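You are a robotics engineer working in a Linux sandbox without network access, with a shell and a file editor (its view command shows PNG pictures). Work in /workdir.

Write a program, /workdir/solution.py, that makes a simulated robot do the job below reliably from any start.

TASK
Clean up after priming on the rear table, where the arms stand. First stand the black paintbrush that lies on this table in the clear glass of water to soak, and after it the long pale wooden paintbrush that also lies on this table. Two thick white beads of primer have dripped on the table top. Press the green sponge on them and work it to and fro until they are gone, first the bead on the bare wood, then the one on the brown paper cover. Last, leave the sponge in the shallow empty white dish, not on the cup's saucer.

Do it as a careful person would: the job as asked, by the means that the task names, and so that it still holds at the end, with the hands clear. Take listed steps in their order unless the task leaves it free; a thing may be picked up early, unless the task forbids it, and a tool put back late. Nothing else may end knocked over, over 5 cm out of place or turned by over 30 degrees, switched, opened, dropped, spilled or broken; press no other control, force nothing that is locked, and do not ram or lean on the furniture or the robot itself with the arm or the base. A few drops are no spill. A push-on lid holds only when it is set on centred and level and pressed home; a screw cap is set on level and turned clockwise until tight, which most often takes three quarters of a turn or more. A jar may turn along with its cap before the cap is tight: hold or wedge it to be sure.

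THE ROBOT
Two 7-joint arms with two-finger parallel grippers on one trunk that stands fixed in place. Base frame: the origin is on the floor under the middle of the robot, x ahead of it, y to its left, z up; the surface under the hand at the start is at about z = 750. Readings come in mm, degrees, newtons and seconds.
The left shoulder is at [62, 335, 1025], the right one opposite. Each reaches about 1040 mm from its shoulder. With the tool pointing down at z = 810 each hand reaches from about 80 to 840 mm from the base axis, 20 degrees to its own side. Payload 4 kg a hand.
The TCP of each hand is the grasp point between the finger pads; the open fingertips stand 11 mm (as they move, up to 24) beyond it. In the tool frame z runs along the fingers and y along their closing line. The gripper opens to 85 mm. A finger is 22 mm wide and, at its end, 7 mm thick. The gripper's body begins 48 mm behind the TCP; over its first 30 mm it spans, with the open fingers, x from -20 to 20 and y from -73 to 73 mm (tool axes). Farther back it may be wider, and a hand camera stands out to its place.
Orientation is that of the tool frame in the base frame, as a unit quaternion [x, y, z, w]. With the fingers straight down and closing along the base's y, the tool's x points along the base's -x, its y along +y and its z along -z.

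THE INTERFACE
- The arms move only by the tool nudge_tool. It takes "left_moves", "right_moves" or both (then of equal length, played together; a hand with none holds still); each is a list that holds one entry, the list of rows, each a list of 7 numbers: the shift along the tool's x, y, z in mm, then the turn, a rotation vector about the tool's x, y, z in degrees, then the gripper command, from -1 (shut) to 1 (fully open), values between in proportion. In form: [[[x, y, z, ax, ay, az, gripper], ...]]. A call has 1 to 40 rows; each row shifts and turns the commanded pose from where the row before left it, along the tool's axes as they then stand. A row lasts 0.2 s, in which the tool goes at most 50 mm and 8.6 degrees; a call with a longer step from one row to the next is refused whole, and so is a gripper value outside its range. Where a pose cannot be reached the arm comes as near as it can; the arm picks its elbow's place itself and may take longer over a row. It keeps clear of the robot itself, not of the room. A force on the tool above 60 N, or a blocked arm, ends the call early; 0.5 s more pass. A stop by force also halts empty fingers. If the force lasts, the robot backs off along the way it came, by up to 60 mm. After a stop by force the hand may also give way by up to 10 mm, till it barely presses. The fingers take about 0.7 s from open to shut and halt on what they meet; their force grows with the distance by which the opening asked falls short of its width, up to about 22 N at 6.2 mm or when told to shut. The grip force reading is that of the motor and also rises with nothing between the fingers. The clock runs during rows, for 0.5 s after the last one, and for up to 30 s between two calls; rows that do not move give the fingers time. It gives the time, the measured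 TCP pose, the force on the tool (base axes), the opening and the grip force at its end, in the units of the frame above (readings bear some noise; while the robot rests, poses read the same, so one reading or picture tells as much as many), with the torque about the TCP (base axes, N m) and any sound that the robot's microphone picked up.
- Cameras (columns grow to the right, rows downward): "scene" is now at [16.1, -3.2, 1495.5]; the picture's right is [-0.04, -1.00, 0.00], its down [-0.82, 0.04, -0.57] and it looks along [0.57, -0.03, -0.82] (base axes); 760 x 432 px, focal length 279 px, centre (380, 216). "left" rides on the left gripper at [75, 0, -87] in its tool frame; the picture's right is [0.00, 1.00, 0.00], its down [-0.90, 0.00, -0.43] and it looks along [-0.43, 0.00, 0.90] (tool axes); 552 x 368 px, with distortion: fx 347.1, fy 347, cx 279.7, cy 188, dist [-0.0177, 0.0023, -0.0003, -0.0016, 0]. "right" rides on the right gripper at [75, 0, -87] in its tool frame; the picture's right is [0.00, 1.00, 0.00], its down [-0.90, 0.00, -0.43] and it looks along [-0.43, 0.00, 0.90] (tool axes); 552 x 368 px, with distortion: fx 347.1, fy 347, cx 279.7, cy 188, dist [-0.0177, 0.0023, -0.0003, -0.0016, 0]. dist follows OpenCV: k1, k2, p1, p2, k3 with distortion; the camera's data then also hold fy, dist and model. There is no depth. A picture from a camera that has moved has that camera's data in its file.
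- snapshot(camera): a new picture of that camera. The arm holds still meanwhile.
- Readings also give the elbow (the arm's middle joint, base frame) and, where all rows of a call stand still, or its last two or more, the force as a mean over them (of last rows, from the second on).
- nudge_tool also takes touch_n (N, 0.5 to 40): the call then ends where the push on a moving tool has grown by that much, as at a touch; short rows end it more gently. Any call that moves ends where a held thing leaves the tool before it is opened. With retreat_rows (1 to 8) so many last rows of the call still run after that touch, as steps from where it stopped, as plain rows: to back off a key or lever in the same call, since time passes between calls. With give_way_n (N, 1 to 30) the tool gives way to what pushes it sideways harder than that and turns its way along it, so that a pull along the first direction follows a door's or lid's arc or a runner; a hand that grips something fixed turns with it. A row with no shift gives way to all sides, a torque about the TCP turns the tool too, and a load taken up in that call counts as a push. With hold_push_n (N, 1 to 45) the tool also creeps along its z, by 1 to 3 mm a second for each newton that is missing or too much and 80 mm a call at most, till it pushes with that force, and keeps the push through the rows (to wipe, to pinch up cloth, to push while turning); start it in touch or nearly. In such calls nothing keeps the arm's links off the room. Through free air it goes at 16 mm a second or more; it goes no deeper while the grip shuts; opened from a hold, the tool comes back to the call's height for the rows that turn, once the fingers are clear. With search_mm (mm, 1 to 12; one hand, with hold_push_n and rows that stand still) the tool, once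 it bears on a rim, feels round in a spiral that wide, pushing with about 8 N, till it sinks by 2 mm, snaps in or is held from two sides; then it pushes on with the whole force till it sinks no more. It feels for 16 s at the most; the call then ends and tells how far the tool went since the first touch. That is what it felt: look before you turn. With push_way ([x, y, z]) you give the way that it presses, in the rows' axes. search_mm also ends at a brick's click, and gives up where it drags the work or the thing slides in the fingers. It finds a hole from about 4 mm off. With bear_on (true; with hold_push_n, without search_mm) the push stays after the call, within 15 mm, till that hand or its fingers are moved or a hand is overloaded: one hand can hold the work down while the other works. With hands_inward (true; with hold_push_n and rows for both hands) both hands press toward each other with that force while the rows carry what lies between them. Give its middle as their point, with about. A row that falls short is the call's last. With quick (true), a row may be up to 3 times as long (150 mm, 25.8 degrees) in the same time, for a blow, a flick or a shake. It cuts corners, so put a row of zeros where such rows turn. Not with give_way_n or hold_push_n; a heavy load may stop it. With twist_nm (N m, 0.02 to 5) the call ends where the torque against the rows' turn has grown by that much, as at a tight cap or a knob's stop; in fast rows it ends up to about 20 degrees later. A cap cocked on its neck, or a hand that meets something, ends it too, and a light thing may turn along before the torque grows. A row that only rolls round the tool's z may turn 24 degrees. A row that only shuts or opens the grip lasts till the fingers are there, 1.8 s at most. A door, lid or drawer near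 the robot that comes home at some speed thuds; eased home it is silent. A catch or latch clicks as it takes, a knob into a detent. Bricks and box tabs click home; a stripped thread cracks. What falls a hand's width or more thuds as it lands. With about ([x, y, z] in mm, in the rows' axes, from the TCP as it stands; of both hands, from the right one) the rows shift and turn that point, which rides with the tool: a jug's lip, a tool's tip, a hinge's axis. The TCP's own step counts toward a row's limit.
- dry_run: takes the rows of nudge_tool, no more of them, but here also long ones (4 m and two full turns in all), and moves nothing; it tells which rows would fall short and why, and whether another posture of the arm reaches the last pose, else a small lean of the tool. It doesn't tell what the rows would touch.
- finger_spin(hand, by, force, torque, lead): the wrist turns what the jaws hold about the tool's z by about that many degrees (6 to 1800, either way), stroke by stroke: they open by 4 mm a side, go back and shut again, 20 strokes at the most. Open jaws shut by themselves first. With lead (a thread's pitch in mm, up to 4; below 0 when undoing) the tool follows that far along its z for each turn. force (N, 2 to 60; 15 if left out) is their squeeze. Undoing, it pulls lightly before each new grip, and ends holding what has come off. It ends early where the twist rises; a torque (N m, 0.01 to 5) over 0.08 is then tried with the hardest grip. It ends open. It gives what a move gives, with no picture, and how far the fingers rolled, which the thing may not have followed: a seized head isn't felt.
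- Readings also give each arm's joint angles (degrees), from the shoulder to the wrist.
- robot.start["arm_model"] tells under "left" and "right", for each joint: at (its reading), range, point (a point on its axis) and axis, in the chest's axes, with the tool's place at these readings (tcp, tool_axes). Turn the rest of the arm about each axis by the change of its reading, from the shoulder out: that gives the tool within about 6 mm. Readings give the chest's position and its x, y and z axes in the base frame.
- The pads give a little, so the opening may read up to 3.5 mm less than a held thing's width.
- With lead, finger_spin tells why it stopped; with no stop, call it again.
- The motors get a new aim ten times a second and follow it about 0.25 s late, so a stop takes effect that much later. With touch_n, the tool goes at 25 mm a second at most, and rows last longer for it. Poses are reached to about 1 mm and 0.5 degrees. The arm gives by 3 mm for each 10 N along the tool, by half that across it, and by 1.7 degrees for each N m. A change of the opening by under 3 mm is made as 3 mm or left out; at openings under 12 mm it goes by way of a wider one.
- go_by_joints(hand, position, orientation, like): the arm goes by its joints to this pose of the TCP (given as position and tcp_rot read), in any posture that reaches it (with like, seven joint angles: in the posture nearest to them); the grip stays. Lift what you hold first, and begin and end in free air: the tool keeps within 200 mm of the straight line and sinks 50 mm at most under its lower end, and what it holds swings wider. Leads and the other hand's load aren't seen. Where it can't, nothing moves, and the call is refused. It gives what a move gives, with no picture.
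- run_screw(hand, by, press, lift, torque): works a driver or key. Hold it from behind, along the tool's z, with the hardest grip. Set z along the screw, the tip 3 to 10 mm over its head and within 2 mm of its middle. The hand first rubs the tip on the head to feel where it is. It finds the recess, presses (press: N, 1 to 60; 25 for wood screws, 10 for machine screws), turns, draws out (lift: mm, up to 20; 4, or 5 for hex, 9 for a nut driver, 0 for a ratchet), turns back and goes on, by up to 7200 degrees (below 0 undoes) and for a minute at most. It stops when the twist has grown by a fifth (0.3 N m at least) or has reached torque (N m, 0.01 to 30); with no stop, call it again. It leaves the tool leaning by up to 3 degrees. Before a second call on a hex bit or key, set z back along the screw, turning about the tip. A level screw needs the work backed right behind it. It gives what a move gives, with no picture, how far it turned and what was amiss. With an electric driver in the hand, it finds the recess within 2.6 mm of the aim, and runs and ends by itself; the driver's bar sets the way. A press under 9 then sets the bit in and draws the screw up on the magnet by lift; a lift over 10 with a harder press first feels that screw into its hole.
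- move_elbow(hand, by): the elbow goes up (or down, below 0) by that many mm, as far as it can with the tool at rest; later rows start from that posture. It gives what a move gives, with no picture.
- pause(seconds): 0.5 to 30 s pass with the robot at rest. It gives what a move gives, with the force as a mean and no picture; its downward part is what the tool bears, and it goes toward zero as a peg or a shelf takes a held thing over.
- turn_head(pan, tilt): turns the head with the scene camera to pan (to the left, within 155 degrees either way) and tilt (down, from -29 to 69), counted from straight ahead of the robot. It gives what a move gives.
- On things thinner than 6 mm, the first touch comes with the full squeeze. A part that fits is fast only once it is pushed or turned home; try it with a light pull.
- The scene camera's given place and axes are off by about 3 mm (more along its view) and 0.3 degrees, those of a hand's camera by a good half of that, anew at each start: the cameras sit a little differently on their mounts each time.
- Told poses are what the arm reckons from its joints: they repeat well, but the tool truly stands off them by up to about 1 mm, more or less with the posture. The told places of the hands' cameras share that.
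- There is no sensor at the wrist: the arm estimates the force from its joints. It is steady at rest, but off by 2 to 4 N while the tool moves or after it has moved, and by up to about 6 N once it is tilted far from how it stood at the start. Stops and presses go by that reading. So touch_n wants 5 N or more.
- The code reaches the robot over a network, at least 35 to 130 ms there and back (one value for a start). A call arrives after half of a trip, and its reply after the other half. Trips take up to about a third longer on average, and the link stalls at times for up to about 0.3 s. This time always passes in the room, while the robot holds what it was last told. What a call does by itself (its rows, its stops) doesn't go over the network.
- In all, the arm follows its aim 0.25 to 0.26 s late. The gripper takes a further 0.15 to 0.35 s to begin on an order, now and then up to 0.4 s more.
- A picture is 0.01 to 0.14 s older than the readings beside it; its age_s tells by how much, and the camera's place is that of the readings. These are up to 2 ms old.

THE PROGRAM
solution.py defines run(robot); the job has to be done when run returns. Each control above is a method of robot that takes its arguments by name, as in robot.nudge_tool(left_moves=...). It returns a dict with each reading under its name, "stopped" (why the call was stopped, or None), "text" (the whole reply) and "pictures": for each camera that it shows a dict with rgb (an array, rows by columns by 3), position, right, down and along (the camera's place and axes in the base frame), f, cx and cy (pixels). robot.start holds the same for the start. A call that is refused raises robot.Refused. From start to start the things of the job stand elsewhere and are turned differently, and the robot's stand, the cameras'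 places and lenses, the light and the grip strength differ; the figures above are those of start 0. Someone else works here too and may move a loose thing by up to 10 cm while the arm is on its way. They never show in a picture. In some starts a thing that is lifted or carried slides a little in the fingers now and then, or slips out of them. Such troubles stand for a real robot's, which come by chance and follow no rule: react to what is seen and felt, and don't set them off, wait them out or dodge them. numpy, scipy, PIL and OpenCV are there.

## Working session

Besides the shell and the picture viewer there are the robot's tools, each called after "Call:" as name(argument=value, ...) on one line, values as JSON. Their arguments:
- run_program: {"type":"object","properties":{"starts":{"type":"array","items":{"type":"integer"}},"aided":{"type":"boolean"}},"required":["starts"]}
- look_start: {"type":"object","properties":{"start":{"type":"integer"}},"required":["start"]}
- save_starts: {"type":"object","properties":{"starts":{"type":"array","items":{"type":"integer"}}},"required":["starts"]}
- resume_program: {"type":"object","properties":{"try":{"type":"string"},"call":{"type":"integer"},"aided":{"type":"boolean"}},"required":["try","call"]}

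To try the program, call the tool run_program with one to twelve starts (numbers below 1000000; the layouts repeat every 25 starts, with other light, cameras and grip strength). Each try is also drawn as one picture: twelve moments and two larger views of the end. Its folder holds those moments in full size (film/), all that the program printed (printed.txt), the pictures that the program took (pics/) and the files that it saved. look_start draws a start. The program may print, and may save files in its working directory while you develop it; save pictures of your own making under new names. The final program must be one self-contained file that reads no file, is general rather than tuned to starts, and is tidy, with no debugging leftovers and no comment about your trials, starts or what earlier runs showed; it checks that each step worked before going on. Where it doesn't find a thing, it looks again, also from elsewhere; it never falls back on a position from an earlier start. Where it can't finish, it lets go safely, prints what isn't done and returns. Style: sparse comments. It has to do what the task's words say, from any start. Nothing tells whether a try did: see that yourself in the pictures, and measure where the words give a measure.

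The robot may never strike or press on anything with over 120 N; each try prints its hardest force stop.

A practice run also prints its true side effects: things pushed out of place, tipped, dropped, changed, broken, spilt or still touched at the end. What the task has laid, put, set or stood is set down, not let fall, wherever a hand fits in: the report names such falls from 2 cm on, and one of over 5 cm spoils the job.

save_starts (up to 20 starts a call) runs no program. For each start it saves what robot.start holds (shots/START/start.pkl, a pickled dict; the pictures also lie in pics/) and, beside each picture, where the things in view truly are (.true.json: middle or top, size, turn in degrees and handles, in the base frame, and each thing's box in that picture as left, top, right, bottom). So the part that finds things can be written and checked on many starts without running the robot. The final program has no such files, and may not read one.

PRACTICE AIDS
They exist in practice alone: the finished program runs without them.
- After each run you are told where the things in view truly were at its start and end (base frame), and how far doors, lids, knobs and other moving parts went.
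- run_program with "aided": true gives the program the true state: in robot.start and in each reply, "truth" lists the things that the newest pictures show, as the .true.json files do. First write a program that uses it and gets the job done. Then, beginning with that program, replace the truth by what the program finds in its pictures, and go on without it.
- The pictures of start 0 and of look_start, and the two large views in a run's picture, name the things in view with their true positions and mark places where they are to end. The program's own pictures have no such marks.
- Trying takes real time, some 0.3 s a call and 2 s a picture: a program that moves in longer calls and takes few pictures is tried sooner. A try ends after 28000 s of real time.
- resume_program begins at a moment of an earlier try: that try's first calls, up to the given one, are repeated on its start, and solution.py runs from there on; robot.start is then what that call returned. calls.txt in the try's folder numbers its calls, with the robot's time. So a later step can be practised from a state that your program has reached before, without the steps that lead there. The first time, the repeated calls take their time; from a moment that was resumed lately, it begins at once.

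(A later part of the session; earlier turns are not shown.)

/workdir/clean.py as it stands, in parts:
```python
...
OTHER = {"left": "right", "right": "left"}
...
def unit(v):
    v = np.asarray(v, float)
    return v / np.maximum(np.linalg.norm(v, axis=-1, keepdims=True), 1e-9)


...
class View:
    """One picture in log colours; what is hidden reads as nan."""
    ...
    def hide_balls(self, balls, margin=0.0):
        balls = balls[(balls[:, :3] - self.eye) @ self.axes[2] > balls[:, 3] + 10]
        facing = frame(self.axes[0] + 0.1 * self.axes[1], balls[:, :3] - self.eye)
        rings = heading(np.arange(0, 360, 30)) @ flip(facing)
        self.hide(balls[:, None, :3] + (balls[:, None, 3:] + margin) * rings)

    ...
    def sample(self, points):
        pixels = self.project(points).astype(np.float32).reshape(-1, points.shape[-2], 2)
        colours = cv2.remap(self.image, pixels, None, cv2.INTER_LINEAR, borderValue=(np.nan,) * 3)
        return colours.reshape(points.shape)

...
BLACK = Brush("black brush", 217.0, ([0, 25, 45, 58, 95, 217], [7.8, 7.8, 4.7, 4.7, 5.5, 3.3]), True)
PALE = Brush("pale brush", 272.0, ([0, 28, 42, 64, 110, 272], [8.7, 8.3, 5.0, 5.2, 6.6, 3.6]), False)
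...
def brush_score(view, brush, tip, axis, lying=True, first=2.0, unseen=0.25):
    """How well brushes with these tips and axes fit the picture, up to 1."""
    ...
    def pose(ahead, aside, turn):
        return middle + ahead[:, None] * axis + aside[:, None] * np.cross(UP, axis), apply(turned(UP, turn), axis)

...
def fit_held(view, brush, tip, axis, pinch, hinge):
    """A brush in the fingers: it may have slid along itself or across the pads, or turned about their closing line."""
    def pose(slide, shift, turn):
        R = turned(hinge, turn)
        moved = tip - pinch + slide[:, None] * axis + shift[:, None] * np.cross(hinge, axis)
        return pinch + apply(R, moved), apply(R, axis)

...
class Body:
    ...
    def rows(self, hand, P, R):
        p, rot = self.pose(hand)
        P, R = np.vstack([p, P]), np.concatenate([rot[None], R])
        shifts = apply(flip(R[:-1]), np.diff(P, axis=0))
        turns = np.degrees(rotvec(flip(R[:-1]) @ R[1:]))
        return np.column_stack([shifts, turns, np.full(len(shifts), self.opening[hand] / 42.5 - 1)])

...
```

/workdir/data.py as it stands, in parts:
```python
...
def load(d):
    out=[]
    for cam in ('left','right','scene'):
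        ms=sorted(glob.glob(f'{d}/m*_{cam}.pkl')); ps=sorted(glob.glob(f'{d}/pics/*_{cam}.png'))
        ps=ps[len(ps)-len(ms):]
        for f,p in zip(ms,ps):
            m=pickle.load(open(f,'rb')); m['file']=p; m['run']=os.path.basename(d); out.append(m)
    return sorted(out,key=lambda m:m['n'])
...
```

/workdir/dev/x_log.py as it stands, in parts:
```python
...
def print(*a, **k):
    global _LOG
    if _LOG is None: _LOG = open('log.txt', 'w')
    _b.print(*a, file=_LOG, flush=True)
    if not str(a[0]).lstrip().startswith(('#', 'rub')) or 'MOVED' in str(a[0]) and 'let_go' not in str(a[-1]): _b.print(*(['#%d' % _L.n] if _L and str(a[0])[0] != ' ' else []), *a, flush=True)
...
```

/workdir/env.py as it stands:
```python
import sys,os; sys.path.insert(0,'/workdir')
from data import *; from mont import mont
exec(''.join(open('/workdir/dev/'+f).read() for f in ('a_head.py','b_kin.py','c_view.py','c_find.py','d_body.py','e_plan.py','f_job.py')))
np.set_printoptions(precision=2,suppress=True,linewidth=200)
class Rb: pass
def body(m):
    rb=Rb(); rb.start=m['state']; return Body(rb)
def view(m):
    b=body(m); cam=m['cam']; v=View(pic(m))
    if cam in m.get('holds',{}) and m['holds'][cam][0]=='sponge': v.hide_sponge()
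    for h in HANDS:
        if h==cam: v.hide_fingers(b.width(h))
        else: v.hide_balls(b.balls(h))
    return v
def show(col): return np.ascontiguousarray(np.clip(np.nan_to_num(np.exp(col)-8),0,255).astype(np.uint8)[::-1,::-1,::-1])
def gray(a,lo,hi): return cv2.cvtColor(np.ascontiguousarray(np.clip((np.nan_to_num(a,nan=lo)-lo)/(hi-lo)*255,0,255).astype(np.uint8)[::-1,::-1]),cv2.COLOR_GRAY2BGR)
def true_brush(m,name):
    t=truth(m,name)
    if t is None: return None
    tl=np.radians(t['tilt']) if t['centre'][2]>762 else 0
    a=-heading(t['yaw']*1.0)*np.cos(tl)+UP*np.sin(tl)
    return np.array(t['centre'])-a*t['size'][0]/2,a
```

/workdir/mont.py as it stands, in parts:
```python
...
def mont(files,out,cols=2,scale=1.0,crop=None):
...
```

View /workdir/view/a.png

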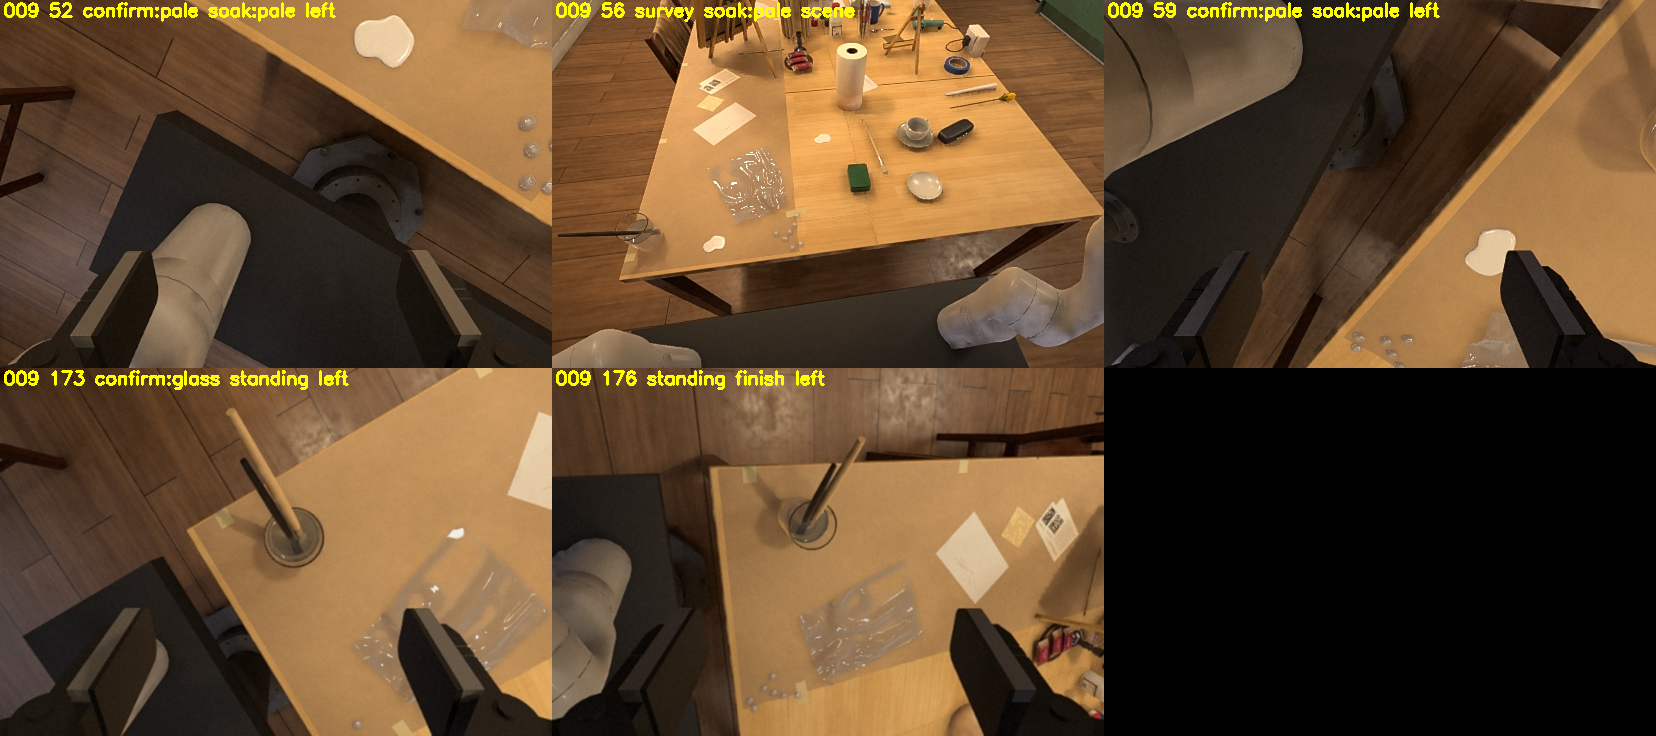

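```bash
cd /workdir && grep -E "^ *#(5[0-9]|6[0-9]|7[0-9]|8[0-9]|90) " runs/009_start32/log.txt | cut -c1-280; sed -n 54,62p runs/009_start32/calls.txt; echo; grep -E "^ *#(8[0-9]|9[0-9]) " runs/009_start34/log.txt | cut -c1-280;  sed -n 82,90p runs/009_start34/calls.txt; grep -h MOVED runs/00[5-9]*/log.txt runs/00[2-6]*/printed.txt | cut -c1-200
```

```text
#54 t=113 confirm pale brush guess (0.64 [ 572.1 -233.4  755.5] 170/0) -> (0.89 [ 567.  -233.3  755.5] 170/0) true [570.0, -237.0, 756.0] 170.0 [748.0, 764.0]
  #58 MOVED bristle paintbrush [570.0, -237.0, 756.0] -> [625.0, -244.0, 756.0] 170.0 170.0 pick:pale soak:pale
#60 t=126 feel [pick] left 3.6 F [0.3, 0.7, -0.7] touch
#61 t=128 pick right 10 {'for_glass': True} z [   0.   -0. -100.] y 0 fit 0.87 tip [-157.6    0.9   18.5] w 14.3 true [625.0, -245.0, 756.0] 170.0 [748.0, 764.0]
#67 t=144 fit_held 0.39 dtip [ 1.2 -3.6  2.6] mid [394.  451.4 994.7] (0.39 [395.3 390.3 873.2] -89/63) nominal [393.8 451.8 993.7] side 0.83 w [14.3] true [394.0, 477.0, 1048.0] -90.0 [922.0, 1173.0]
#71 t=155 fit_held 0.53 dtip [ 0.4 16.4 38.1] mid [ 393.5  470.5 1030.6] (0.53 [394.6 409.5 909. ] -89/63) nominal [394.1 451.2 993.9] side 0.86 w [14.3] true [394.0, 477.0, 1048.0] -90.0 [922.0, 1174.0]
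#76 t=161 fit_held 0.54 dtip [ 0.5 -2.9 -4.3] mid [396.7 449.  992.9] (0.54 [397.5 391.6 869.7] -89/65) nominal [396.5 451.4 997.5] side 0.72 w [14.3] true [397.0, 457.0, 1015.0] -90.0 [887.0, 1142.0]
#77 t=168 feel [stand] left 2.0 F [-0.2, -0.9, -5.8] touch
#87 t=184 confirm glass guess (0.53 [379.5 389.3 841. ] -180/0) -> (0.67 [381.3 389.6 841. ] -180/0) true [381.0, 388.0, 796.0] -159.0 [750.0, 842.0]
#90 t=187 fit_standing black brush mid [378.1 422.5 845.7] (0.91 [379. 356. 760.] -89/52) true [377.0, 423.0, 850.0] -89.0 [759.0, 940.0]
#90 t=187 fit_standing pale brush mid [392.  438.6 873.8] (0.57 [393.8 364.1 760. ] -89/57) true [390.0, 440.0, 876.0] -89.0 [761.0, 991.0]
54 113.4 s snapshot
55 117.2 s dry_run
56 119.6 s nudge_tool
57 119.7 s snapshot
58 121.5 s nudge_tool
59 123.2 s nudge_tool
60 126.2 s nudge_tool
61 127.8 s nudge_tool
62 130.0 s nudge_tool

#82 t=153 confirm pale brush guess (0.58 [ 619.1 -432.4  755.5] 12/0) -> (0.81 [ 607.  -430.2  755.5] 12/0) true [608.0, -431.0, 756.0] 12.0 [748.0, 764.0]
  #86 MOVED bristle paintbrush [608.0, -431.0, 756.0] -> [654.0, -482.0, 756.0] 12.0 11.0 pick:pale soak:pale
#88 t=167 feel [pick] left 4.1 F [-0.1, -0.4, 3.0] touch
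#96 t=179 survey False roll [ 932.6 -410.5  975. ]
82 153.5 s snapshot
83 157.4 s dry_run
84 160.4 s nudge_tool
85 160.4 s snapshot
86 162.2 s nudge_tool
87 163.8 s nudge_tool
88 166.7 s nudge_tool
89 168.2 s nudge_tool
90 169.8 s pause
  #63 MOVED bristle paintbrush [490.0, -199.0, 756.0] -> [403.0, -176.0, 756.0] 172.0 172.0 pick:pale soak:pale
  #68 MOVED bristle paintbrush [402.0, -179.0, 756.0] -> [403.0, -173.0, 756.0] 169.0 168.0 let_go recover
  #58 MOVED bristle paintbrush [467.0, -287.0, 756.0] -> [557.0, -273.0, 756.0] -134.0 -134.0 pick:pale soak:pale
  #32 MOVED flat paintbrush [852.0, 324.0, 755.0] -> [773.0, 368.0, 757.0] -83.0 -83.0 slide_inward bring_nearer:black
  #58 MOVED bristle paintbrush [570.0, -237.0, 756.0] -> [625.0, -244.0, 756.0] 170.0 170.0 pick:pale soak:pale
  #32 MOVED flat paintbrush [845.0, 79.0, 755.0] -> [759.0, 106.0, 757.0] -98.0 -98.0 slide_inward bring_nearer:black
  #32 MOVED flat paintbrush [631.0, -160.0, 755.0] -> [641.0, -160.0, 755.0] 5.0 5.0 stand:black soak:black
  #86 MOVED bristle paintbrush [608.0, -431.0, 756.0] -> [654.0, -482.0, 756.0] 12.0 11.0 pick:pale soak:pale
  #18 MOVED code card [1000.0, 272.0, 751.0] -> [1029.0, 251.0, 751.0] 140.0 142.0 pick:black soak:black
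  #19 MOVED code card [1029.0, 251.0, 751.0] -> [1000.0, 272.0, 751.0] 142.0 140.0 pick:black soak:black
  #19 MOVED code card [1000.0, 272.0, 751.0] -> [1029.0, 251.0, 751.0] 140.0 142.0 pick:black soak:black
  #78 MOVED glass pebble [319.0, -61.0, 753.0] -> [248.0, -19.0, 753.0] 90.0 -150.0 confirm:bead find_both_beads
  #78 MOVED glass pebble [248.0, -19.0, 753.0] -> [218.0, -40.0, 753.0] -150.0 -30.0 confirm:bead find_both_beads
  #78 MOVED glass pebble [218.0, -40.0, 753.0] -> [226.0, -65.0, 753.0] -30.0 -110.0 confirm:bead find_both_beads
  #79 MOVED glass pebble [226.0, -65.0, 753.0] -> [248.0, -19.0, 753.0] -110.0 -150.0 confirm:bead find_both_beads
  #79 MOVED glass pebble [248.0, -19.0, 753.0] -> [218.0, -40.0, 753.0] -150.0 -30.0 confirm:bead find_both_beads
  #79 MOVED glass pebble [218.0, -40.0, 753.0] -> [226.0, -65.0, 753.0] -30.0 -110.0 confirm:bead find_both_beads
  #82 MOVED glass pebble [226.0, -65.0, 753.0] -> [248.0, -19.0, 753.0] -110.0 -150.0 confirm:bead find_both_beads
  #85 MOVED glass pebble [248.0, -19.0, 753.0] -> [226.0, -65.0, 753.0] -150.0 -110.0 confirm:sponge sponge_hand
  #85 MOVED glass pebble [226.0, -65.0, 753.0] -> [248.0, -19.0, 753.0] -110.0 -150.0 confirm:sponge sponge_hand
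  #85 MOVED glass pebble [248.0, -19.0, 753.0] -> [218.0, -40.0, 753.0] -150.0 -30.0 confirm:sponge sponge_hand
  #86 MOVED glass pebble [218.0, -40.0, 753.0] -> [226.0, -65.0, 753.0] -30.0 -110.0 confirm:sponge sponge_hand
  #86 MOVED glass pebble [226.0, -65.0, 753.0] -> [248.0, -19.0, 753.0] -110.0 -150.0 confirm:sponge sponge_hand
  #86 MOVED glass pebble [248.0, -19.0, 753.0] -> [218.0, -40.0, 753.0] -150.0 -30.0 confirm:sponge sponge_hand
  #87 MOVED glass pebble [218.0, -40.0, 753.0] -> [226.0, -65.0, 753.0] -30.0 -110.0 sponge_hand wipe
  #87 MOVED glass pebble [226.0, -65.0, 753.0] -> [248.0, -19.0, 753.0] -110.0 -150.0 sponge_hand wipe
  #87 MOVED glass pebble [248.0, -19.0, 753.0] -> [218.0, -40.0, 753.0] -150.0 -30.0 sponge_hand wipe
  #88 MOVED glass pebble [218.0, -40.0, 753.0] -> [226.0, -65.0, 753.0] -30.0 -110.0 sponge_hand wipe
  #88 MOVED glass pebble [226.0, -65.0, 753.0] -> [248.0, -19.0, 753.0] -110.0 -150.0 sponge_hand wipe
  #88 MOVED glass pebble [248.0, -19.0, 753.0] -> [218.0, -40.0, 753.0] -150.0 -30.0 sponge_hand wipe
  #89 MOVED glass pebble [218.0, -40.0, 753.0] -> [226.0, -65.0, 753.0] -30.0 -110.0 sponge_hand wipe
  #89 MOVED glass pebble [226.0, -65.0, 753.0] -> [248.0, -19.0, 753.0] -110.0 -150.0 sponge_hand wipe
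  #89 MOVED glass pebble [248.0, -19.0, 753.0] -> [218.0, -40.0, 753.0] -150.0 -30.0 sponge_hand wipe
  #90 MOVED glass pebble [218.0, -40.0, 753.0] -> [226.0, -65.0, 753.0] -30.0 -110.0 sponge_hand wipe
  #90 MOVED glass pebble [226.0, -65.0, 753.0] -> [248.0, -19.0, 753.0] -110.0 -150.0 sponge_hand wipe
  #90 MOVED glass pebble [248.0, -19.0, 753.0] -> [218.0, -40.0, 753.0] -150.0 -30.0 sponge_hand wipe
  #91 MOVED glass pebble [218.0, -40.0, 753.0] -> [226.0, -65.0, 753.0] -30.0 -110.0 sponge_hand wipe
  #91 MOVED glass pebble [226.0, -65.0, 753.0] -> [248.0, -19.0, 753.0] -110.0 -150.0 sponge_hand wipe
  #91 MOVED glass pebble [248.0, -19.0, 753.0] -> [218.0, -40.0, 753.0] -150.0 -30.0 sponge_hand wipe
  #92 MOVED glass pebble [218.0, -40.0, 753.0] -> [226.0, -65.0, 753.0] -30.0 -110.0 sponge_hand wipe
  #92 MOVED glass pebble [226.0, -65.0, 753.0] -> [248.0, -19.0, 753.0] -110.0 -150.0 sponge_hand wipe
  #92 MOVED glass pebble [248.0, -19.0, 753.0] -> [218.0, -40.0, 753.0] -150.0 -30.0 sponge_hand wipe
  #93 MOVED glass pebble [218.0, -40.0, 753.0] -> [226.0, -65.0, 753.0] -30.0 -110.0 sponge_hand wipe
  #93 MOVED glass pebble [226.0, -65.0, 753.0] -> [248.0, -19.0, 753.0] -110.0 -150.0 sponge_hand wipe
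  #93 MOVED glass pebble [248.0, -19.0, 753.0] -> [218.0, -40.0, 753.0] -150.0 -30.0 sponge_hand wipe
  #94 MOVED glass pebble [218.0, -40.0, 753.0] -> [226.0, -65.0, 753.0] -30.0 -110.0 sponge_hand wipe
  #94 MOVED glass pebble [226.0, -65.0, 753.0] -> [248.0, -19.0, 753.0] -110.0 -150.0 sponge_hand wipe
  #94 MOVED glass pebble [248.0, -19.0, 753.0] -> [218.0, -40.0, 753.0] -150.0 -30.0 sponge_hand wipe
  #95 MOVED glass pebble [218.0, -40.0, 753.0] -> [226.0, -65.0, 753.0] -30.0 -110.0 rub wipe
  #95 MOVED glass pebble [226.0, -65.0, 753.0] -> [248.0, -19.0, 753.0] -110.0 -150.0 rub wipe
  #95 MOVED glass pebble [248.0, -19.0, 753.0] -> [218.0, -40.0, 753.0] -150.0 -30.0 rub wipe
  #96 MOVED glass pebble [218.0, -40.0, 753.0] -> [248.0, -19.0, 753.0] -30.0 -150.0 rub wipe
  #96 MOVED glass pebble [248.0, -19.0, 753.0] -> [226.0, -65.0, 753.0] -150.0 -110.0 rub wipe
  #97 MOVED glass pebble [226.0, -65.0, 753.0] -> [248.0, -19.0, 753.0] -110.0 -150.0 rub wipe
  #97 MOVED glass pebble [248.0, -19.0, 753.0] -> [226.0, -65.0, 753.0] -150.0 -110.0 rub wipe
  #97 MOVED glass pebble [226.0, -65.0, 753.0] -> [218.0, -40.0, 753.0] -110.0 -30.0 rub wipe
  #98 MOVED glass pebble [218.0, -40.0, 753.0] -> [248.0, -19.0, 753.0] -30.0 -150.0 rub wipe
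  #98 MOVED glass pebble [248.0, -19.0, 753.0] -> [226.0, -65.0, 753.0] -150.0 -110.0 rub wipe
  #98 MOVED glass pebble [226.0, -65.0, 753.0] -> [218.0, -40.0, 753.0] -110.0 -30.0 rub wipe
  #99 MOVED glass pebble [218.0, -40.0, 753.0] -> [248.0, -19.0, 753.0] -30.0 -150.0 recover
  #99 MOVED glass pebble [248.0, -19.0, 753.0] -> [226.0, -65.0, 753.0] -150.0 -110.0 recover
  #99 MOVED glass pebble [226.0, -65.0, 753.0] -> [218.0, -40.0, 753.0] -110.0 -30.0 recover
  #100 MOVED glass pebble [218.0, -40.0, 753.0] -> [248.0, -19.0, 753.0] -30.0 -150.0 still_holds recover
  #100 MOVED glass pebble [248.0, -19.0, 753.0] -> [226.0, -65.0, 753.0] -150.0 -110.0 still_holds recover
  #100 MOVED glass pebble [226.0, -65.0, 753.0] -> [218.0, -40.0, 753.0] -110.0 -30.0 still_holds recover
  #101 MOVED glass pebble [218.0, -40.0, 753.0] -> [248.0, -19.0, 753.0] -30.0 -150.0 let_go recover
  #101 MOVED glass pebble [248.0, -19.0, 753.0] -> [226.0, -65.0, 753.0] -150.0 -110.0 let_go recover
  #101 MOVED glass pebble [226.0, -65.0, 753.0] -> [218.0, -40.0, 753.0] -110.0 -30.0 let_go recover
  #102 MOVED glass pebble [218.0, -40.0, 753.0] -> [248.0, -19.0, 753.0] -30.0 -150.0 let_go recover
  #102 MOVED glass pebble [248.0, -19.0, 753.0] -> [226.0, -65.0, 753.0] -150.0 -110.0 let_go recover
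  #102 MOVED glass pebble [226.0, -65.0, 753.0] -> [218.0, -40.0, 753.0] -110.0 -30.0 let_go recover
  #103 MOVED glass pebble [218.0, -40.0, 753.0] -> [248.0, -19.0, 753.0] -30.0 -150.0 recover
  #103 MOVED glass pebble [248.0, -19.0, 753.0] -> [226.0, -65.0, 753.0] -150.0 -110.0 recover
  #103 MOVED glass pebble [226.0, -65.0, 753.0] -> [218.0, -40.0, 753.0] -110.0 -30.0 recover
  #111 MOVED glass pebble [218.0, -40.0, 753.0] -> [248.0, -19.0, 753.0] -30.0 -150.0 sponge_hand wipe
  #111 MOVED glass pebble [248.0, -19.0, 753.0] -> [226.0, -65.0, 753.0] -150.0 -110.0 sponge_hand wipe
  #112 MOVED glass pebble [226.0, -65.0, 753.0] -> [248.0, -19.0, 753.0] -110.0 -150.0 sponge_hand wipe
  #112 MOVED glass pebble [248.0, -19.0, 753.0] -> [226.0, -65.0, 753.0] -150.0 -110.0 sponge_hand wipe
  #113 MOVED glass pebble [226.0, -65.0, 753.0] -> [248.0, -19.0, 753.0] -110.0 -150.0 sponge_hand wipe
  #113 MOVED glass pebble [248.0, -19.0, 753.0] -> [226.0, -65.0, 753.0] -150.0 -110.0 sponge_hand wipe
  #113 MOVED glass pebble [226.0, -65.0, 753.0] -> [218.0, -40.0, 753.0] -110.0 -30.0 sponge_hand wipe
  #114 MOVED glass pebble [218.0, -40.0, 753.0] -> [248.0, -19.0, 753.0] -30.0 -150.0 sponge_hand wipe
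  #114 MOVED glass pebble [248.0, -19.0, 753.0] -> [226.0, -65.0, 753.0] -150.0 -110.0 sponge_hand wipe
  #114 MOVED glass pebble [226.0, -65.0, 753.0] -> [218.0, -40.0, 753.0] -110.0 -30.0 sponge_hand wipe
  #115 MOVED glass pebble [218.0, -40.0, 753.0] -> [248.0, -19.0, 753.0] -30.0 -150.0 sponge_hand wipe
  #115 MOVED glass pebble [248.0, -19.0, 753.0] -> [226.0, -65.0, 753.0] -150.0 -110.0 sponge_hand wipe
  #115 MOVED glass pebble [226.0, -65.0, 753.0] -> [218.0, -40.0, 753.0] -110.0 -30.0 sponge_hand wipe
  #116 MOVED glass pebble [218.0, -40.0, 753.0] -> [248.0, -19.0, 753.0] -30.0 -150.0 sponge_hand wipe
  #116 MOVED glass pebble [248.0, -19.0, 753.0] -> [226.0, -65.0, 753.0] -150.0 -110.0 sponge_hand wipe
  #117 MOVED glass pebble [226.0, -65.0, 753.0] -> [248.0, -19.0, 753.0] -110.0 -150.0 sponge_hand wipe
  #117 MOVED glass pebble [248.0, -19.0, 753.0] -> [226.0, -65.0, 753.0] -150.0 -110.0 sponge_hand wipe
  #118 MOVED glass pebble [226.0, -65.0, 753.0] -> [248.0, -19.0, 753.0] -110.0 -150.0 rub wipe
  #118 MOVED glass pebble [248.0, -19.0, 753.0] -> [226.0, -65.0, 753.0] -150.0 -110.0 rub wipe
  #119 MOVED glass pebble [226.0, -65.0, 753.0] -> [248.0, -19.0, 753.0] -110.0 -150.0 rub wipe
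  #119 MOVED glass pebble [248.0, -19.0, 753.0] -> [226.0, -65.0, 753.0] -150.0 -110.0 rub wipe
  #120 MOVED glass pebble [226.0, -65.0, 753.0] -> [248.0, -19.0, 753.0] -110.0 -150.0 rub wipe
  #120 MOVED glass pebble [248.0, -19.0, 753.0] -> [226.0, -65.0, 753.0] -150.0 -110.0 rub wipe
  #120 MOVED glass pebble [226.0, -65.0, 753.0] -> [218.0, -40.0, 753.0] -110.0 -30.0 rub wipe
  #121 MOVED glass pebble [218.0, -40.0, 753.0] -> [248.0, -19.0, 753.0] -30.0 -150.0 rub wipe
  #121 MOVED glass pebble [248.0, -19.0, 753.0] -> [226.0, -65.0, 753.0] -150.0 -110.0 rub wipe
  #121 MOVED glass pebble [226.0, -65.0, 753.0] -> [218.0, -40.0, 753.0] -110.0 -30.0 rub wipe
  #122 MOVED sponge [634.0, -179.0, 766.0] -> [620.0, -196.0, 766.0] None None rub wipe
  #122 MOVED glass pebble [218.0, -40.0, 753.0] -> [248.0, -19.0, 753.0] -30.0 -150.0 rub wipe
  #122 MOVED glass pebble [248.0, -19.0, 753.0] -> [226.0, -65.0, 753.0] -150.0 -110.0 rub wipe
  #122 MOVED glass pebble [226.0, -65.0, 753.0] -> [218.0, -40.0, 753.0] -110.0 -30.0 rub wipe
  #123 MOVED sponge [620.0, -196.0, 766.0] -> [636.0, -185.0, 766.0] None None rub wipe
  #123 MOVED glass pebble [218.0, -40.0, 753.0] -> [248.0, -19.0, 753.0] -30.0 -150.0 rub wipe
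  #123 MOVED glass pebble [248.0, -19.0, 753.0] -> [226.0, -65.0, 753.0] -150.0 -110.0 rub wipe
  #123 MOVED glass pebble [226.0, -65.0, 753.0] -> [218.0, -40.0, 753.0] -110.0 -30.0 rub wipe
  #124 MOVED glass pebble [218.0, -40.0, 753.0] -> [248.0, -19.0, 753.0] -30.0 -150.0 rub wipe
  #124 MOVED glass pebble [248.0, -19.0, 753.0] -> [226.0, -65.0, 753.0] -150.0 -110.0 rub wipe
  #125 MOVED glass pebble [226.0, -65.0, 753.0] -> [248.0, -19.0, 753.0] -110.0 -150.0 wipe
  #125 MOVED glass pebble [248.0, -19.0, 753.0] -> [226.0, -65.0, 753.0] -150.0 -110.0 wipe
  #129 MOVED glass pebble [226.0, -65.0, 753.0] -> [248.0, -19.0, 753.0] -110.0 -150.0 rub wipe
  #129 MOVED glass pebble [248.0, -19.0, 753.0] -> [218.0, -40.0, 753.0] -150.0 -30.0 rub wipe
  #129 MOVED glass pebble [218.0, -40.0, 753.0] -> [226.0, -65.0, 753.0] -30.0 -110.0 rub wipe
  #130 MOVED glass pebble [226.0, -65.0, 753.0] -> [248.0, -19.0, 753.0] -110.0 -150.0 rub wipe
  #130 MOVED glass pebble [248.0, -19.0, 753.0] -> [218.0, -40.0, 753.0] -150.0 -30.0 rub wipe
  #130 MOVED glass pebble [218.0, -40.0, 753.0] -> [226.0, -65.0, 753.0] -30.0 -110.0 rub wipe
  #131 MOVED glass pebble [226.0, -65.0, 753.0] -> [248.0, -19.0, 753.0] -110.0 -150.0 rub wipe
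  #131 MOVED glass pebble [248.0, -19.0, 753.0] -> [218.0, -40.0, 753.0] -150.0 -30.0 rub wipe
  #131 MOVED glass pebble [218.0, -40.0, 753.0] -> [226.0, -65.0, 753.0] -30.0 -110.0 rub wipe
  #132 MOVED sponge [259.0, 183.0, 766.0] -> [261.0, 162.0, 766.0] None None rub wipe
  #132 MOVED glass pebble [226.0, -65.0, 753.0] -> [248.0, -19.0, 753.0] -110.0 -150.0 rub wipe
  #132 MOVED glass pebble [248.0, -19.0, 753.0] -> [218.0, -40.0, 753.0] -150.0 -30.0 rub wipe
  #132 MOVED glass pebble [218.0, -40.0, 753.0] -> [226.0, -65.0, 753.0] -30.0 -110.0 rub wipe
  #133 MOVED sponge [261.0, 162.0, 766.0] -> [265.0, 180.0, 766.0] None None rub wipe
  #133 MOVED glass pebble [226.0, -65.0, 753.0] -> [248.0, -19.0, 753.0] -110.0 -150.0 rub wipe
  #133 MOVED glass pebble [248.0, -19.0, 753.0] -> [218.0, -40.0, 753.0] -150.0 -30.0 rub wipe
  #133 MOVED glass pebble [218.0, -40.0, 753.0] -> [226.0, -65.0, 753.0] -30.0 -110.0 rub wipe
  #134 MOVED glass pebble [226.0, -65.0, 753.0] -> [248.0, -19.0, 753.0] -110.0 -150.0 rub wipe
  #134 MOVED glass pebble [248.0, -19.0, 753.0] -> [218.0, -40.0, 753.0] -150.0 -30.0 rub wipe
  #134 MOVED glass pebble [218.0, -40.0, 753.0] -> [226.0, -65.0, 753.0] -30.0 -110.0 rub wipe
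  #135 MOVED glass pebble [226.0, -65.0, 753.0] -> [248.0, -19.0, 753.0] -110.0 -150.0 wipe
  #135 MOVED glass pebble [248.0, -19.0, 753.0] -> [218.0, -40.0, 753.0] -150.0 -30.0 wipe
  #135 MOVED glass pebble [218.0, -40.0, 753.0] -> [226.0, -65.0, 753.0] -30.0 -110.0 wipe
  #136 MOVED glass pebble [226.0, -65.0, 753.0] -> [248.0, -19.0, 753.0] -110.0 -150.0 wipe
  #136 MOVED glass pebble [248.0, -19.0, 753.0] -> [218.0, -40.0, 753.0] -150.0 -30.0 wipe
  #136 MOVED glass pebble [218.0, -40.0, 753.0] -> [226.0, -65.0, 753.0] -30.0 -110.0 wipe
  #137 MOVED glass pebble [226.0, -65.0, 753.0] -> [248.0, -19.0, 753.0] -110.0 -150.0 wipe
  #137 MOVED glass pebble [248.0, -19.0, 753.0] -> [218.0, -40.0, 753.0] -150.0 -30.0 wipe
  #137 MOVED glass pebble [218.0, -40.0, 753.0] -> [226.0, -65.0, 753.0] -30.0 -110.0 wipe
  #138 MOVED glass pebble [226.0, -65.0, 753.0] -> [248.0, -19.0, 753.0] -110.0 -150.0 rub wipe
  #138 MOVED glass pebble [248.0, -19.0, 753.0] -> [218.0, -40.0, 753.0] -150.0 -30.0 rub wipe
  #138 MOVED glass pebble [218.0, -40.0, 753.0] -> [226.0, -65.0, 753.0] -30.0 -110.0 rub wipe
  #139 MOVED glass pebble [226.0, -65.0, 753.0] -> [248.0, -19.0, 753.0] -110.0 -150.0 rub wipe
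  #139 MOVED glass pebble [248.0, -19.0, 753.0] -> [218.0, -40.0, 753.0] -150.0 -30.0 rub wipe
  #139 MOVED glass pebble [218.0, -40.0, 753.0] -> [226.0, -65.0, 753.0] -30.0 -110.0 rub wipe
  #140 MOVED glass pebble [226.0, -65.0, 753.0] -> [248.0, -19.0, 753.0] -110.0 -150.0 rub wipe
  #140 MOVED glass pebble [248.0, -19.0, 753.0] -> [218.0, -40.0, 753.0] -150.0 -30.0 rub wipe
  #140 MOVED glass pebble [218.0, -40.0, 753.0] -> [226.0, -65.0, 753.0] -30.0 -110.0 rub wipe
  #141 MOVED glass pebble [226.0, -65.0, 753.0] -> [248.0, -19.0, 753.0] -110.0 -150.0 rub wipe
  #141 MOVED glass pebble [248.0, -19.0, 753.0] -> [218.0, -40.0, 753.0] -150.0 -30.0 rub wipe
  #141 MOVED glass pebble [218.0, -40.0, 753.0] -> [226.0, -65.0, 753.0] -30.0 -110.0 rub wipe
  #142 MOVED sponge [241.0, 143.0, 766.0] -> [243.0, 121.0, 766.0] None None rub wipe
  #142 MOVED glass pebble [226.0, -65.0, 753.0] -> [248.0, -19.0, 753.0] -110.0 -150.0 rub wipe
  #142 MOVED glass pebble [248.0, -19.0, 753.0] -> [218.0, -40.0, 753.0] -150.0 -30.0 rub wipe
  #142 MOVED glass pebble [218.0, -40.0, 753.0] -> [226.0, -65.0, 753.0] -30.0 -110.0 rub wipe
  #143 MOVED sponge [243.0, 121.0, 766.0] -> [246.0, 140.0, 765.0] None None rub wipe
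  #143 MOVED glass pebble [226.0, -65.0, 753.0] -> [248.0, -19.0, 753.0] -110.0 -150.0 rub wipe
  #143 MOVED glass pebble [248.0, -19.0, 753.0] -> [218.0, -40.0, 753.0] -150.0 -30.0 rub wipe
  #143 MOVED glass pebble [218.0, -40.0, 753.0] -> [226.0, -65.0, 753.0] -30.0 -110.0 rub wipe
  #144 MOVED glass pebble [226.0, -65.0, 753.0] -> [248.0, -19.0, 753.0] -110.0 -150.0 rub wipe
  #144 MOVED glass pebble [248.0, -19.0, 753.0] -> [218.0, -40.0, 753.0] -150.0 -30.0 rub wipe
  #144 MOVED glass pebble [218.0, -40.0, 753.0] -> [226.0, -65.0, 753.0] -30.0 -110.0 rub wipe
  #145 MOVED glass pebble [226.0, -65.0, 753.0] -> [248.0, -19.0, 753.0] -110.0 -150.0 wipe
  #145 MOVED glass pebble [248.0, -19.0, 753.0] -> [218.0, -40.0, 753.0] -150.0 -30.0 wipe
  #145 MOVED glass pebble [218.0, -40.0, 753.0] -> [226.0, -65.0, 753.0] -30.0 -110.0 wipe
  #146 MOVED glass pebble [226.0, -65.0, 753.0] -> [248.0, -19.0, 753.0] -110.0 -150.0 wipe
  #146 MOVED glass pebble [248.0, -19.0, 753.0] -> [218.0, -40.0, 753.0] -150.0 -30.0 wipe
  #146 MOVED glass pebble [218.0, -40.0, 753.0] -> [226.0, -65.0, 753.0] -30.0 -110.0 wipe
  #147 MOVED glass pebble [226.0, -65.0, 753.0] -> [248.0, -19.0, 753.0] -110.0 -150.0 wipe
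  #147 MOVED glass pebble [248.0, -19.0, 753.0] -> [218.0, -40.0, 753.0] -150.0 -30.0 wipe
  #147 MOVED glass pebble [218.0, -40.0, 753.0] -> [226.0, -65.0, 753.0] -30.0 -110.0 wipe
  #148 MOVED glass pebble [226.0, -65.0, 753.0] -> [248.0, -19.0, 753.0] -110.0 -150.0 confirm:dish put_away
  #148 MOVED glass pebble [248.0, -19.0, 753.0] -> [218.0, -40.0, 753.0] -150.0 -30.0 confirm:dish put_away
  #148 MOVED glass pebble [218.0, -40.0, 753.0] -> [226.0, -65.0, 753.0] -30.0 -110.0 confirm:dish put_away
  #149 MOVED glass pebble [226.0, -65.0, 753.0] -> [248.0, -19.0, 753.0] -110.0 -150.0 confirm:dish put_away
  #149 MOVED glass pebble [248.0, -19.0, 753.0] -> [218.0, -40.0, 753.0] -150.0 -30.0 confirm:dish put_away
  #150 MOVED glass pebble [218.0, -40.0, 753.0] -> [226.0, -65.0, 753.0] -30.0 -110.0 confirm:dish put_away
  #150 MOVED glass pebble [226.0, -65.0, 753.0] -> [248.0, -19.0, 753.0] -110.0 -150.0 confirm:dish put_away
  #150 MOVED glass pebble [248.0, -19.0, 753.0] -> [218.0, -40.0, 753.0] -150.0 -30.0 confirm:dish put_away
  #151 MOVED glass pebble [218.0, -40.0, 753.0] -> [226.0, -65.0, 753.0] -30.0 -110.0 put_away
  #151 MOVED glass pebble [226.0, -65.0, 753.0] -> [248.0, -19.0, 753.0] -110.0 -150.0 put_away
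  #151 MOVED glass pebble [248.0, -19.0, 753.0] -> [218.0, -40.0, 753.0] -150.0 -30.0 put_away
  #152 MOVED glass pebble [218.0, -40.0, 753.0] -> [226.0, -65.0, 753.0] -30.0 -110.0 put_away
  #152 MOVED glass pebble [226.0, -65.0, 753.0] -> [218.0, -40.0, 753.0] -110.0 -30.0 put_away
  #152 MOVED glass pebble [218.0, -40.0, 753.0] -> [248.0, -19.0, 753.0] -30.0 -150.0 put_away
  #153 MOVED glass pebble [248.0, -19.0, 753.0] -> [319.0, -61.0, 753.0] -150.0 90.0 put_away
  #153 MOVED glass pebble [319.0, -61.0, 753.0] -> [289.0, -51.0, 753.0] 90.0 130.0 put_away
  #153 MOVED glass pebble [289.0, -51.0, 753.0] -> [226.0, -65.0, 753.0] 130.0 -110.0 put_away
  #153 MOVED glass pebble [226.0, -65.0, 753.0] -> [218.0, -40.0, 753.0] -110.0 -30.0 put_away
  #153 MOVED glass pebble [218.0, -40.0, 753.0] -> [248.0, -19.0, 753.0] -30.0 -150.0 put_away
  #153 MOVED glass pebble [248.0, -19.0, 753.0] -> [268.0, 4.0, 753.0] -150.0 -70.0 put_away
  #154 MOVED glass pebble [268.0, 4.0, 753.0] -> [319.0, -61.0, 753.0] -70.0 90.0 put_away
  #154 MOVED glass pebble [319.0, -61.0, 753.0] -> [289.0, -51.0, 753.0] 90.0 130.0 put_away
  #154 MOVED glass pebble [289.0, -51.0, 753.0] -> [226.0, -65.0, 753.0] 130.0 -110.0 put_away
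  #154 MOVED glass pebble [226.0, -65.0, 753.0] -> [218.0, -40.0, 753.0] -110.0 -30.0 put_away
  #154 MOVED glass pebble [218.0, -40.0, 753.0] -> [248.0, -19.0, 753.0] -30.0 -150.0 put_away
  #154 MOVED glass pebble [248.0, -19.0, 753.0] -> [268.0, 4.0, 753.0] -150.0 -70.0 put_away
  #155 MOVED glass pebble [268.0, 4.0, 753.0] -> [319.0, -61.0, 753.0] -70.0 90.0 put_away
  #155 MOVED glass pebble [319.0, -61.0, 753.0] -> [289.0, -51.0, 753.0] 90.0 130.0 put_away
  #155 MOVED glass pebble [289.0, -51.0, 753.0] -> [226.0, -65.0, 753.0] 130.0 -110.0 put_away
  #155 MOVED glass pebble [226.0, -65.0, 753.0] -> [218.0, -40.0, 753.0] -110.0 -30.0 put_away
  #155 MOVED glass pebble [218.0, -40.0, 753.0] -> [248.0, -19.0, 753.0] -30.0 -150.0 put_away
  #155 MOVED glass pebble [248.0, -19.0, 753.0] -> [268.0, 4.0, 753.0] -150.0 -70.0 put_away
  #156 MOVED glass pebble [268.0, 4.0, 753.0] -> [319.0, -61.0, 753.0] -70.0 90.0 let_go put_away
  #156 MOVED glass pebble [319.0, -61.0, 753.0] -> [289.0, -51.0, 753.0] 90.0 130.0 let_go put_away
  #156 MOVED glass pebble [289.0, -51.0, 753.0] -> [226.0, -65.0, 753.0] 130.0 -110.0 let_go put_away
  #156 MOVED glass pebble [226.0, -65.0, 753.0] -> [218.0, -40.0, 753.0] -110.0 -30.0 let_go put_away
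  #156 MOVED glass pebble [218.0, -40.0, 753.0] -> [248.0, -19.0, 753.0] -30.0 -150.0 let_go put_away
  #156 MOVED glass pebble [248.0, -19.0, 753.0] -> [268.0, 4.0, 753.0] -150.0 -70.0 let_go put_away
  #157 MOVED glass pebble [268.0, 4.0, 753.0] -> [319.0, -61.0, 753.0] -70.0 90.0 let_go put_away
  #157 MOVED glass pebble [319.0, -61.0, 753.0] -> [289.0, -51.0, 753.0] 90.0 130.0 let_go put_away
  #157 MOVED glass pebble [289.0, -51.0, 753.0] -> [226.0, -65.0, 753.0] 130.0 -110.0 let_go put_away
  #157 MOVED glass pebble [226.0, -65.0, 753.0] -> [218.0, -40.0, 753.0] -110.0 -30.0 let_go put_away
  #157 MOVED glass pebble [218.0, -40.0, 753.0] -> [248.0, -19.0, 753.0] -30.0 -150.0 let_go put_away
  #157 MOVED glass pebble [248.0, -19.0, 753.0] -> [268.0, 4.0, 753.0] -150.0 -70.0 let_go put_away
  #158 MOVED glass pebble [268.0, 4.0, 753.0] -> [319.0, -61.0, 753.0] -70.0 90.0 put_away
  #158 MOVED glass pebble [319.0, -61.0, 753.0] -> [289.0, -51.0, 753.0] 90.0 130.0 put_away
  #158 MOVED glass pebble [289.0, -51.0, 753.0] -> [226.0, -65.0, 753.0] 130.0 -110.0 put_away
  #158 MOVED glass pebble [226.0, -65.0, 753.0] -> [218.0, -40.0, 753.0] -110.0 -30.0 put_away
  #158 MOVED glass pebble [218.0, -40.0, 753.0] -> [248.0, -19.0, 753.0] -30.0 -150.0 put_away
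  #158 MOVED glass pebble [248.0, -19.0, 753.0] -> [268.0, 4.0, 753.0] -150.0 -70.0 put_away
  #159 MOVED glass pebble [268.0, 4.0, 753.0] -> [319.0, -61.0, 753.0] -70.0 90.0 put_away
  #159 MOVED glass pebble [319.0, -61.0, 753.0] -> [226.0, -65.0, 753.0] 90.0 -110.0 put_away
  #159 MOVED glass pebble [226.0, -65.0, 753.0] -> [289.0, -51.0, 753.0] -110.0 130.0 put_away
  #159 MOVED glass pebble [289.0, -51.0, 753.0] -> [218.0, -40.0, 753.0] 130.0 -30.0 put_away
  #159 MOVED glass pebble [218.0, -40.0, 753.0] -> [248.0, -19.0, 753.0] -30.0 -150.0 put_away
  #159 MOVED glass pebble [248.0, -19.0, 753.0] -> [268.0, 4.0, 753.0] -150.0 -70.0 put_away
  #160 MOVED glass pebble [268.0, 4.0, 753.0] -> [319.0, -61.0, 753.0] -70.0 90.0 put_away
  #160 MOVED glass pebble [319.0, -61.0, 753.0] -> [226.0, -65.0, 753.0] 90.0 -110.0 put_away
  #160 MOVED glass pebble [226.0, -65.0, 753.0] -> [218.0, -40.0, 753.0] -110.0 -30.0 put_away
  #160 MOVED glass pebble [218.0, -40.0, 753.0] -> [248.0, -19.0, 753.0] -30.0 -150.0 put_away
  #161 MOVED glass pebble [248.0, -19.0, 753.0] -> [319.0, -61.0, 753.0] -150.0 90.0 confirm:glass stands:black
  #161 MOVED glass pebble [319.0, -61.0, 753.0] -> [226.0, -65.0, 753.0] 90.0 -110.0 confirm:glass stands:black
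  #161 MOVED glass pebble [226.0, -65.0, 753.0] -> [218.0, -40.0, 753.0] -110.0 -30.0 confirm:glass stands:black
  #161 MOVED glass pebble [218.0, -40.0, 753.0] -> [248.0, -19.0, 753.0] -30.0 -150.0 confirm:glass stands:black
```

```bash
cd /workdir && cat > heldset.py <<'E'
from env import *
import glob,pickle,warnings; warnings.simplefilter('ignore')
out=[]
for d in sorted(glob.glob('runs/00[789]*')+glob.glob('runs/01*')):
    if not os.path.exists(d+'/log.txt'): continue
    for m in load(d):
        if m['tag'].startswith('watch') and m['cam']!='scene':
            hand=OTHER[m['cam']]
            if hand not in m['holds']: continue
            name=m['holds'][hand][0]; br=BLACK if name==BLACK.name else PALE
            t=true_brush(m,'flat paintbrush' if br.dark else 'bristle paintbrush')
            if t is None: continue
            v=view(m)
            for rod in m['rods'].values(): v.hide_balls(rod,2)
            p,R=body(m).pose(hand)
            out.append(dict(v=(v.__dict__),dark=br.dark,tip=t[0],axis=t[1],p=p,R=R,name=f"{m['run']}#{m['n']}",file=m['file']))
pickle.dump(out,open('heldset.pkl','wb')); print(len(out),sum(o['dark'] for o in out))
E
python heldset.py
cat > evalslide.py <<'E'
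from env import *
import pickle,warnings; warnings.simplefilter('ignore')
S=pickle.load(open('heldset.pkl','rb'))
def V(o):
    v=View.__new__(View); v.__dict__.update(o['v']); return v
if __name__=='__main__':
  for dark in (True,False):
    br=BLACK if dark else PALE; rows=[]
    for o in S:
        if o['dark']!=dark: continue
        v=V(o); f=fit_held(v,br,o['tip'],o['axis'],o['p']+18*o['R'][:,2],o['R'][:,1])
        s=np.arange(-100,101,2.0)
        sc=brush_score(v,br,f.tip+s[:,None]*f.axis,f.axis,lying=False)
        base=(f.tip-o['tip'])@o['axis']
        k=np.argmax(sc); far=np.abs(s+base)>14
        rows.append((round(s[k]+base),round(sc[k],2),round(sc[~far].max()-sc[far].max(),3),o['name']))
    e=np.array([r[0] for r in rows]); print(br.name,len(rows),'err pct',np.percentile(e,[0,5,25,50,75,95,100]))
    print(sorted(rows,key=lambda r:r[2])[:8]); print('margin median',np.median([r[2] for r in rows]))
E
time python evalslide.py | sed 's/np.float64//g'
```

```text
78 48
black brush 48 err pct [-5.   -3.65 -2.    0.    1.    7.6  12.  ]
[(1, (0.41), (0.014), '009_start31#35'), (2, (0.54), (0.022), '008_start13#35'), (12, (0.5), (0.03), '009_start34#63'), (5, (0.64), (0.034), '008_start1#40'), (9, (0.5), (0.034), '008_start9#37'), (2, (0.58), (0.034), '009_start35#35'), (10, (0.67), (0.037), '008_start1#35'), (1, (0.31), (0.041), '008_start7#67')]
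margin median 0.079
pale brush 30 err pct [-48.   -31.55 -13.25  -2.     1.     5.55  55.  ]
[(-48, (0.55), (-0.068), '009_start35#77'), (-32, (0.51), (-0.061), '009_start34#115'), (-21, (0.47), (-0.056), '008_start6#67'), (-31, (0.43), (-0.033), '008_start7#177'), (-18, (0.55), (-0.015), '008_start13#73'), (-16, (0.66), (-0.004), '009_start31#70'), (-14, (0.58), (-0.003), '008_start7#180'), (55, (0.5), (-0.002), '009_start33#91')]
margin median 0.025
real	0m23.150s
user	0m20.284s
sys	0m3.637s
```

```bash
cd /workdir && cat > strips.py <<'E'
from evalslide import *
ims=[]
for o in S:
    if o['dark']: continue
    v=V(o); br=PALE
    f=fit_held(v,br,o['tip'],o['axis'],o['p']+18*o['R'][:,2],o['R'][:,1])
    tip=f.tip-((f.tip-o['tip'])@o['axis'])*f.axis
    s=np.arange(-70,340,0.5); t=np.arange(-22,22,0.5)
    spine=tip+s[:,None]*f.axis; ac=unit(np.cross(f.axis,spine-v.eye))
    c=v.sample(spine[None]+t[:,None,None]*ac[None])
    im=np.ascontiguousarray(np.clip(np.nan_to_num(np.exp(c)-8),0,255).astype(np.uint8)[...,::-1])
    for x in (0,272): cv2.line(im,(int((x+70)*2),0),(int((x+70)*2),8),(0,0,255),1)
    cv2.putText(im,o['name'][:3]+o['name'][9:],(3,12),0,0.45,(255,0,255),1); ims.append(im)
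mont(ims,'view/a.png',2,1.0)
E
python strips.py
```

```text
(no output)
```

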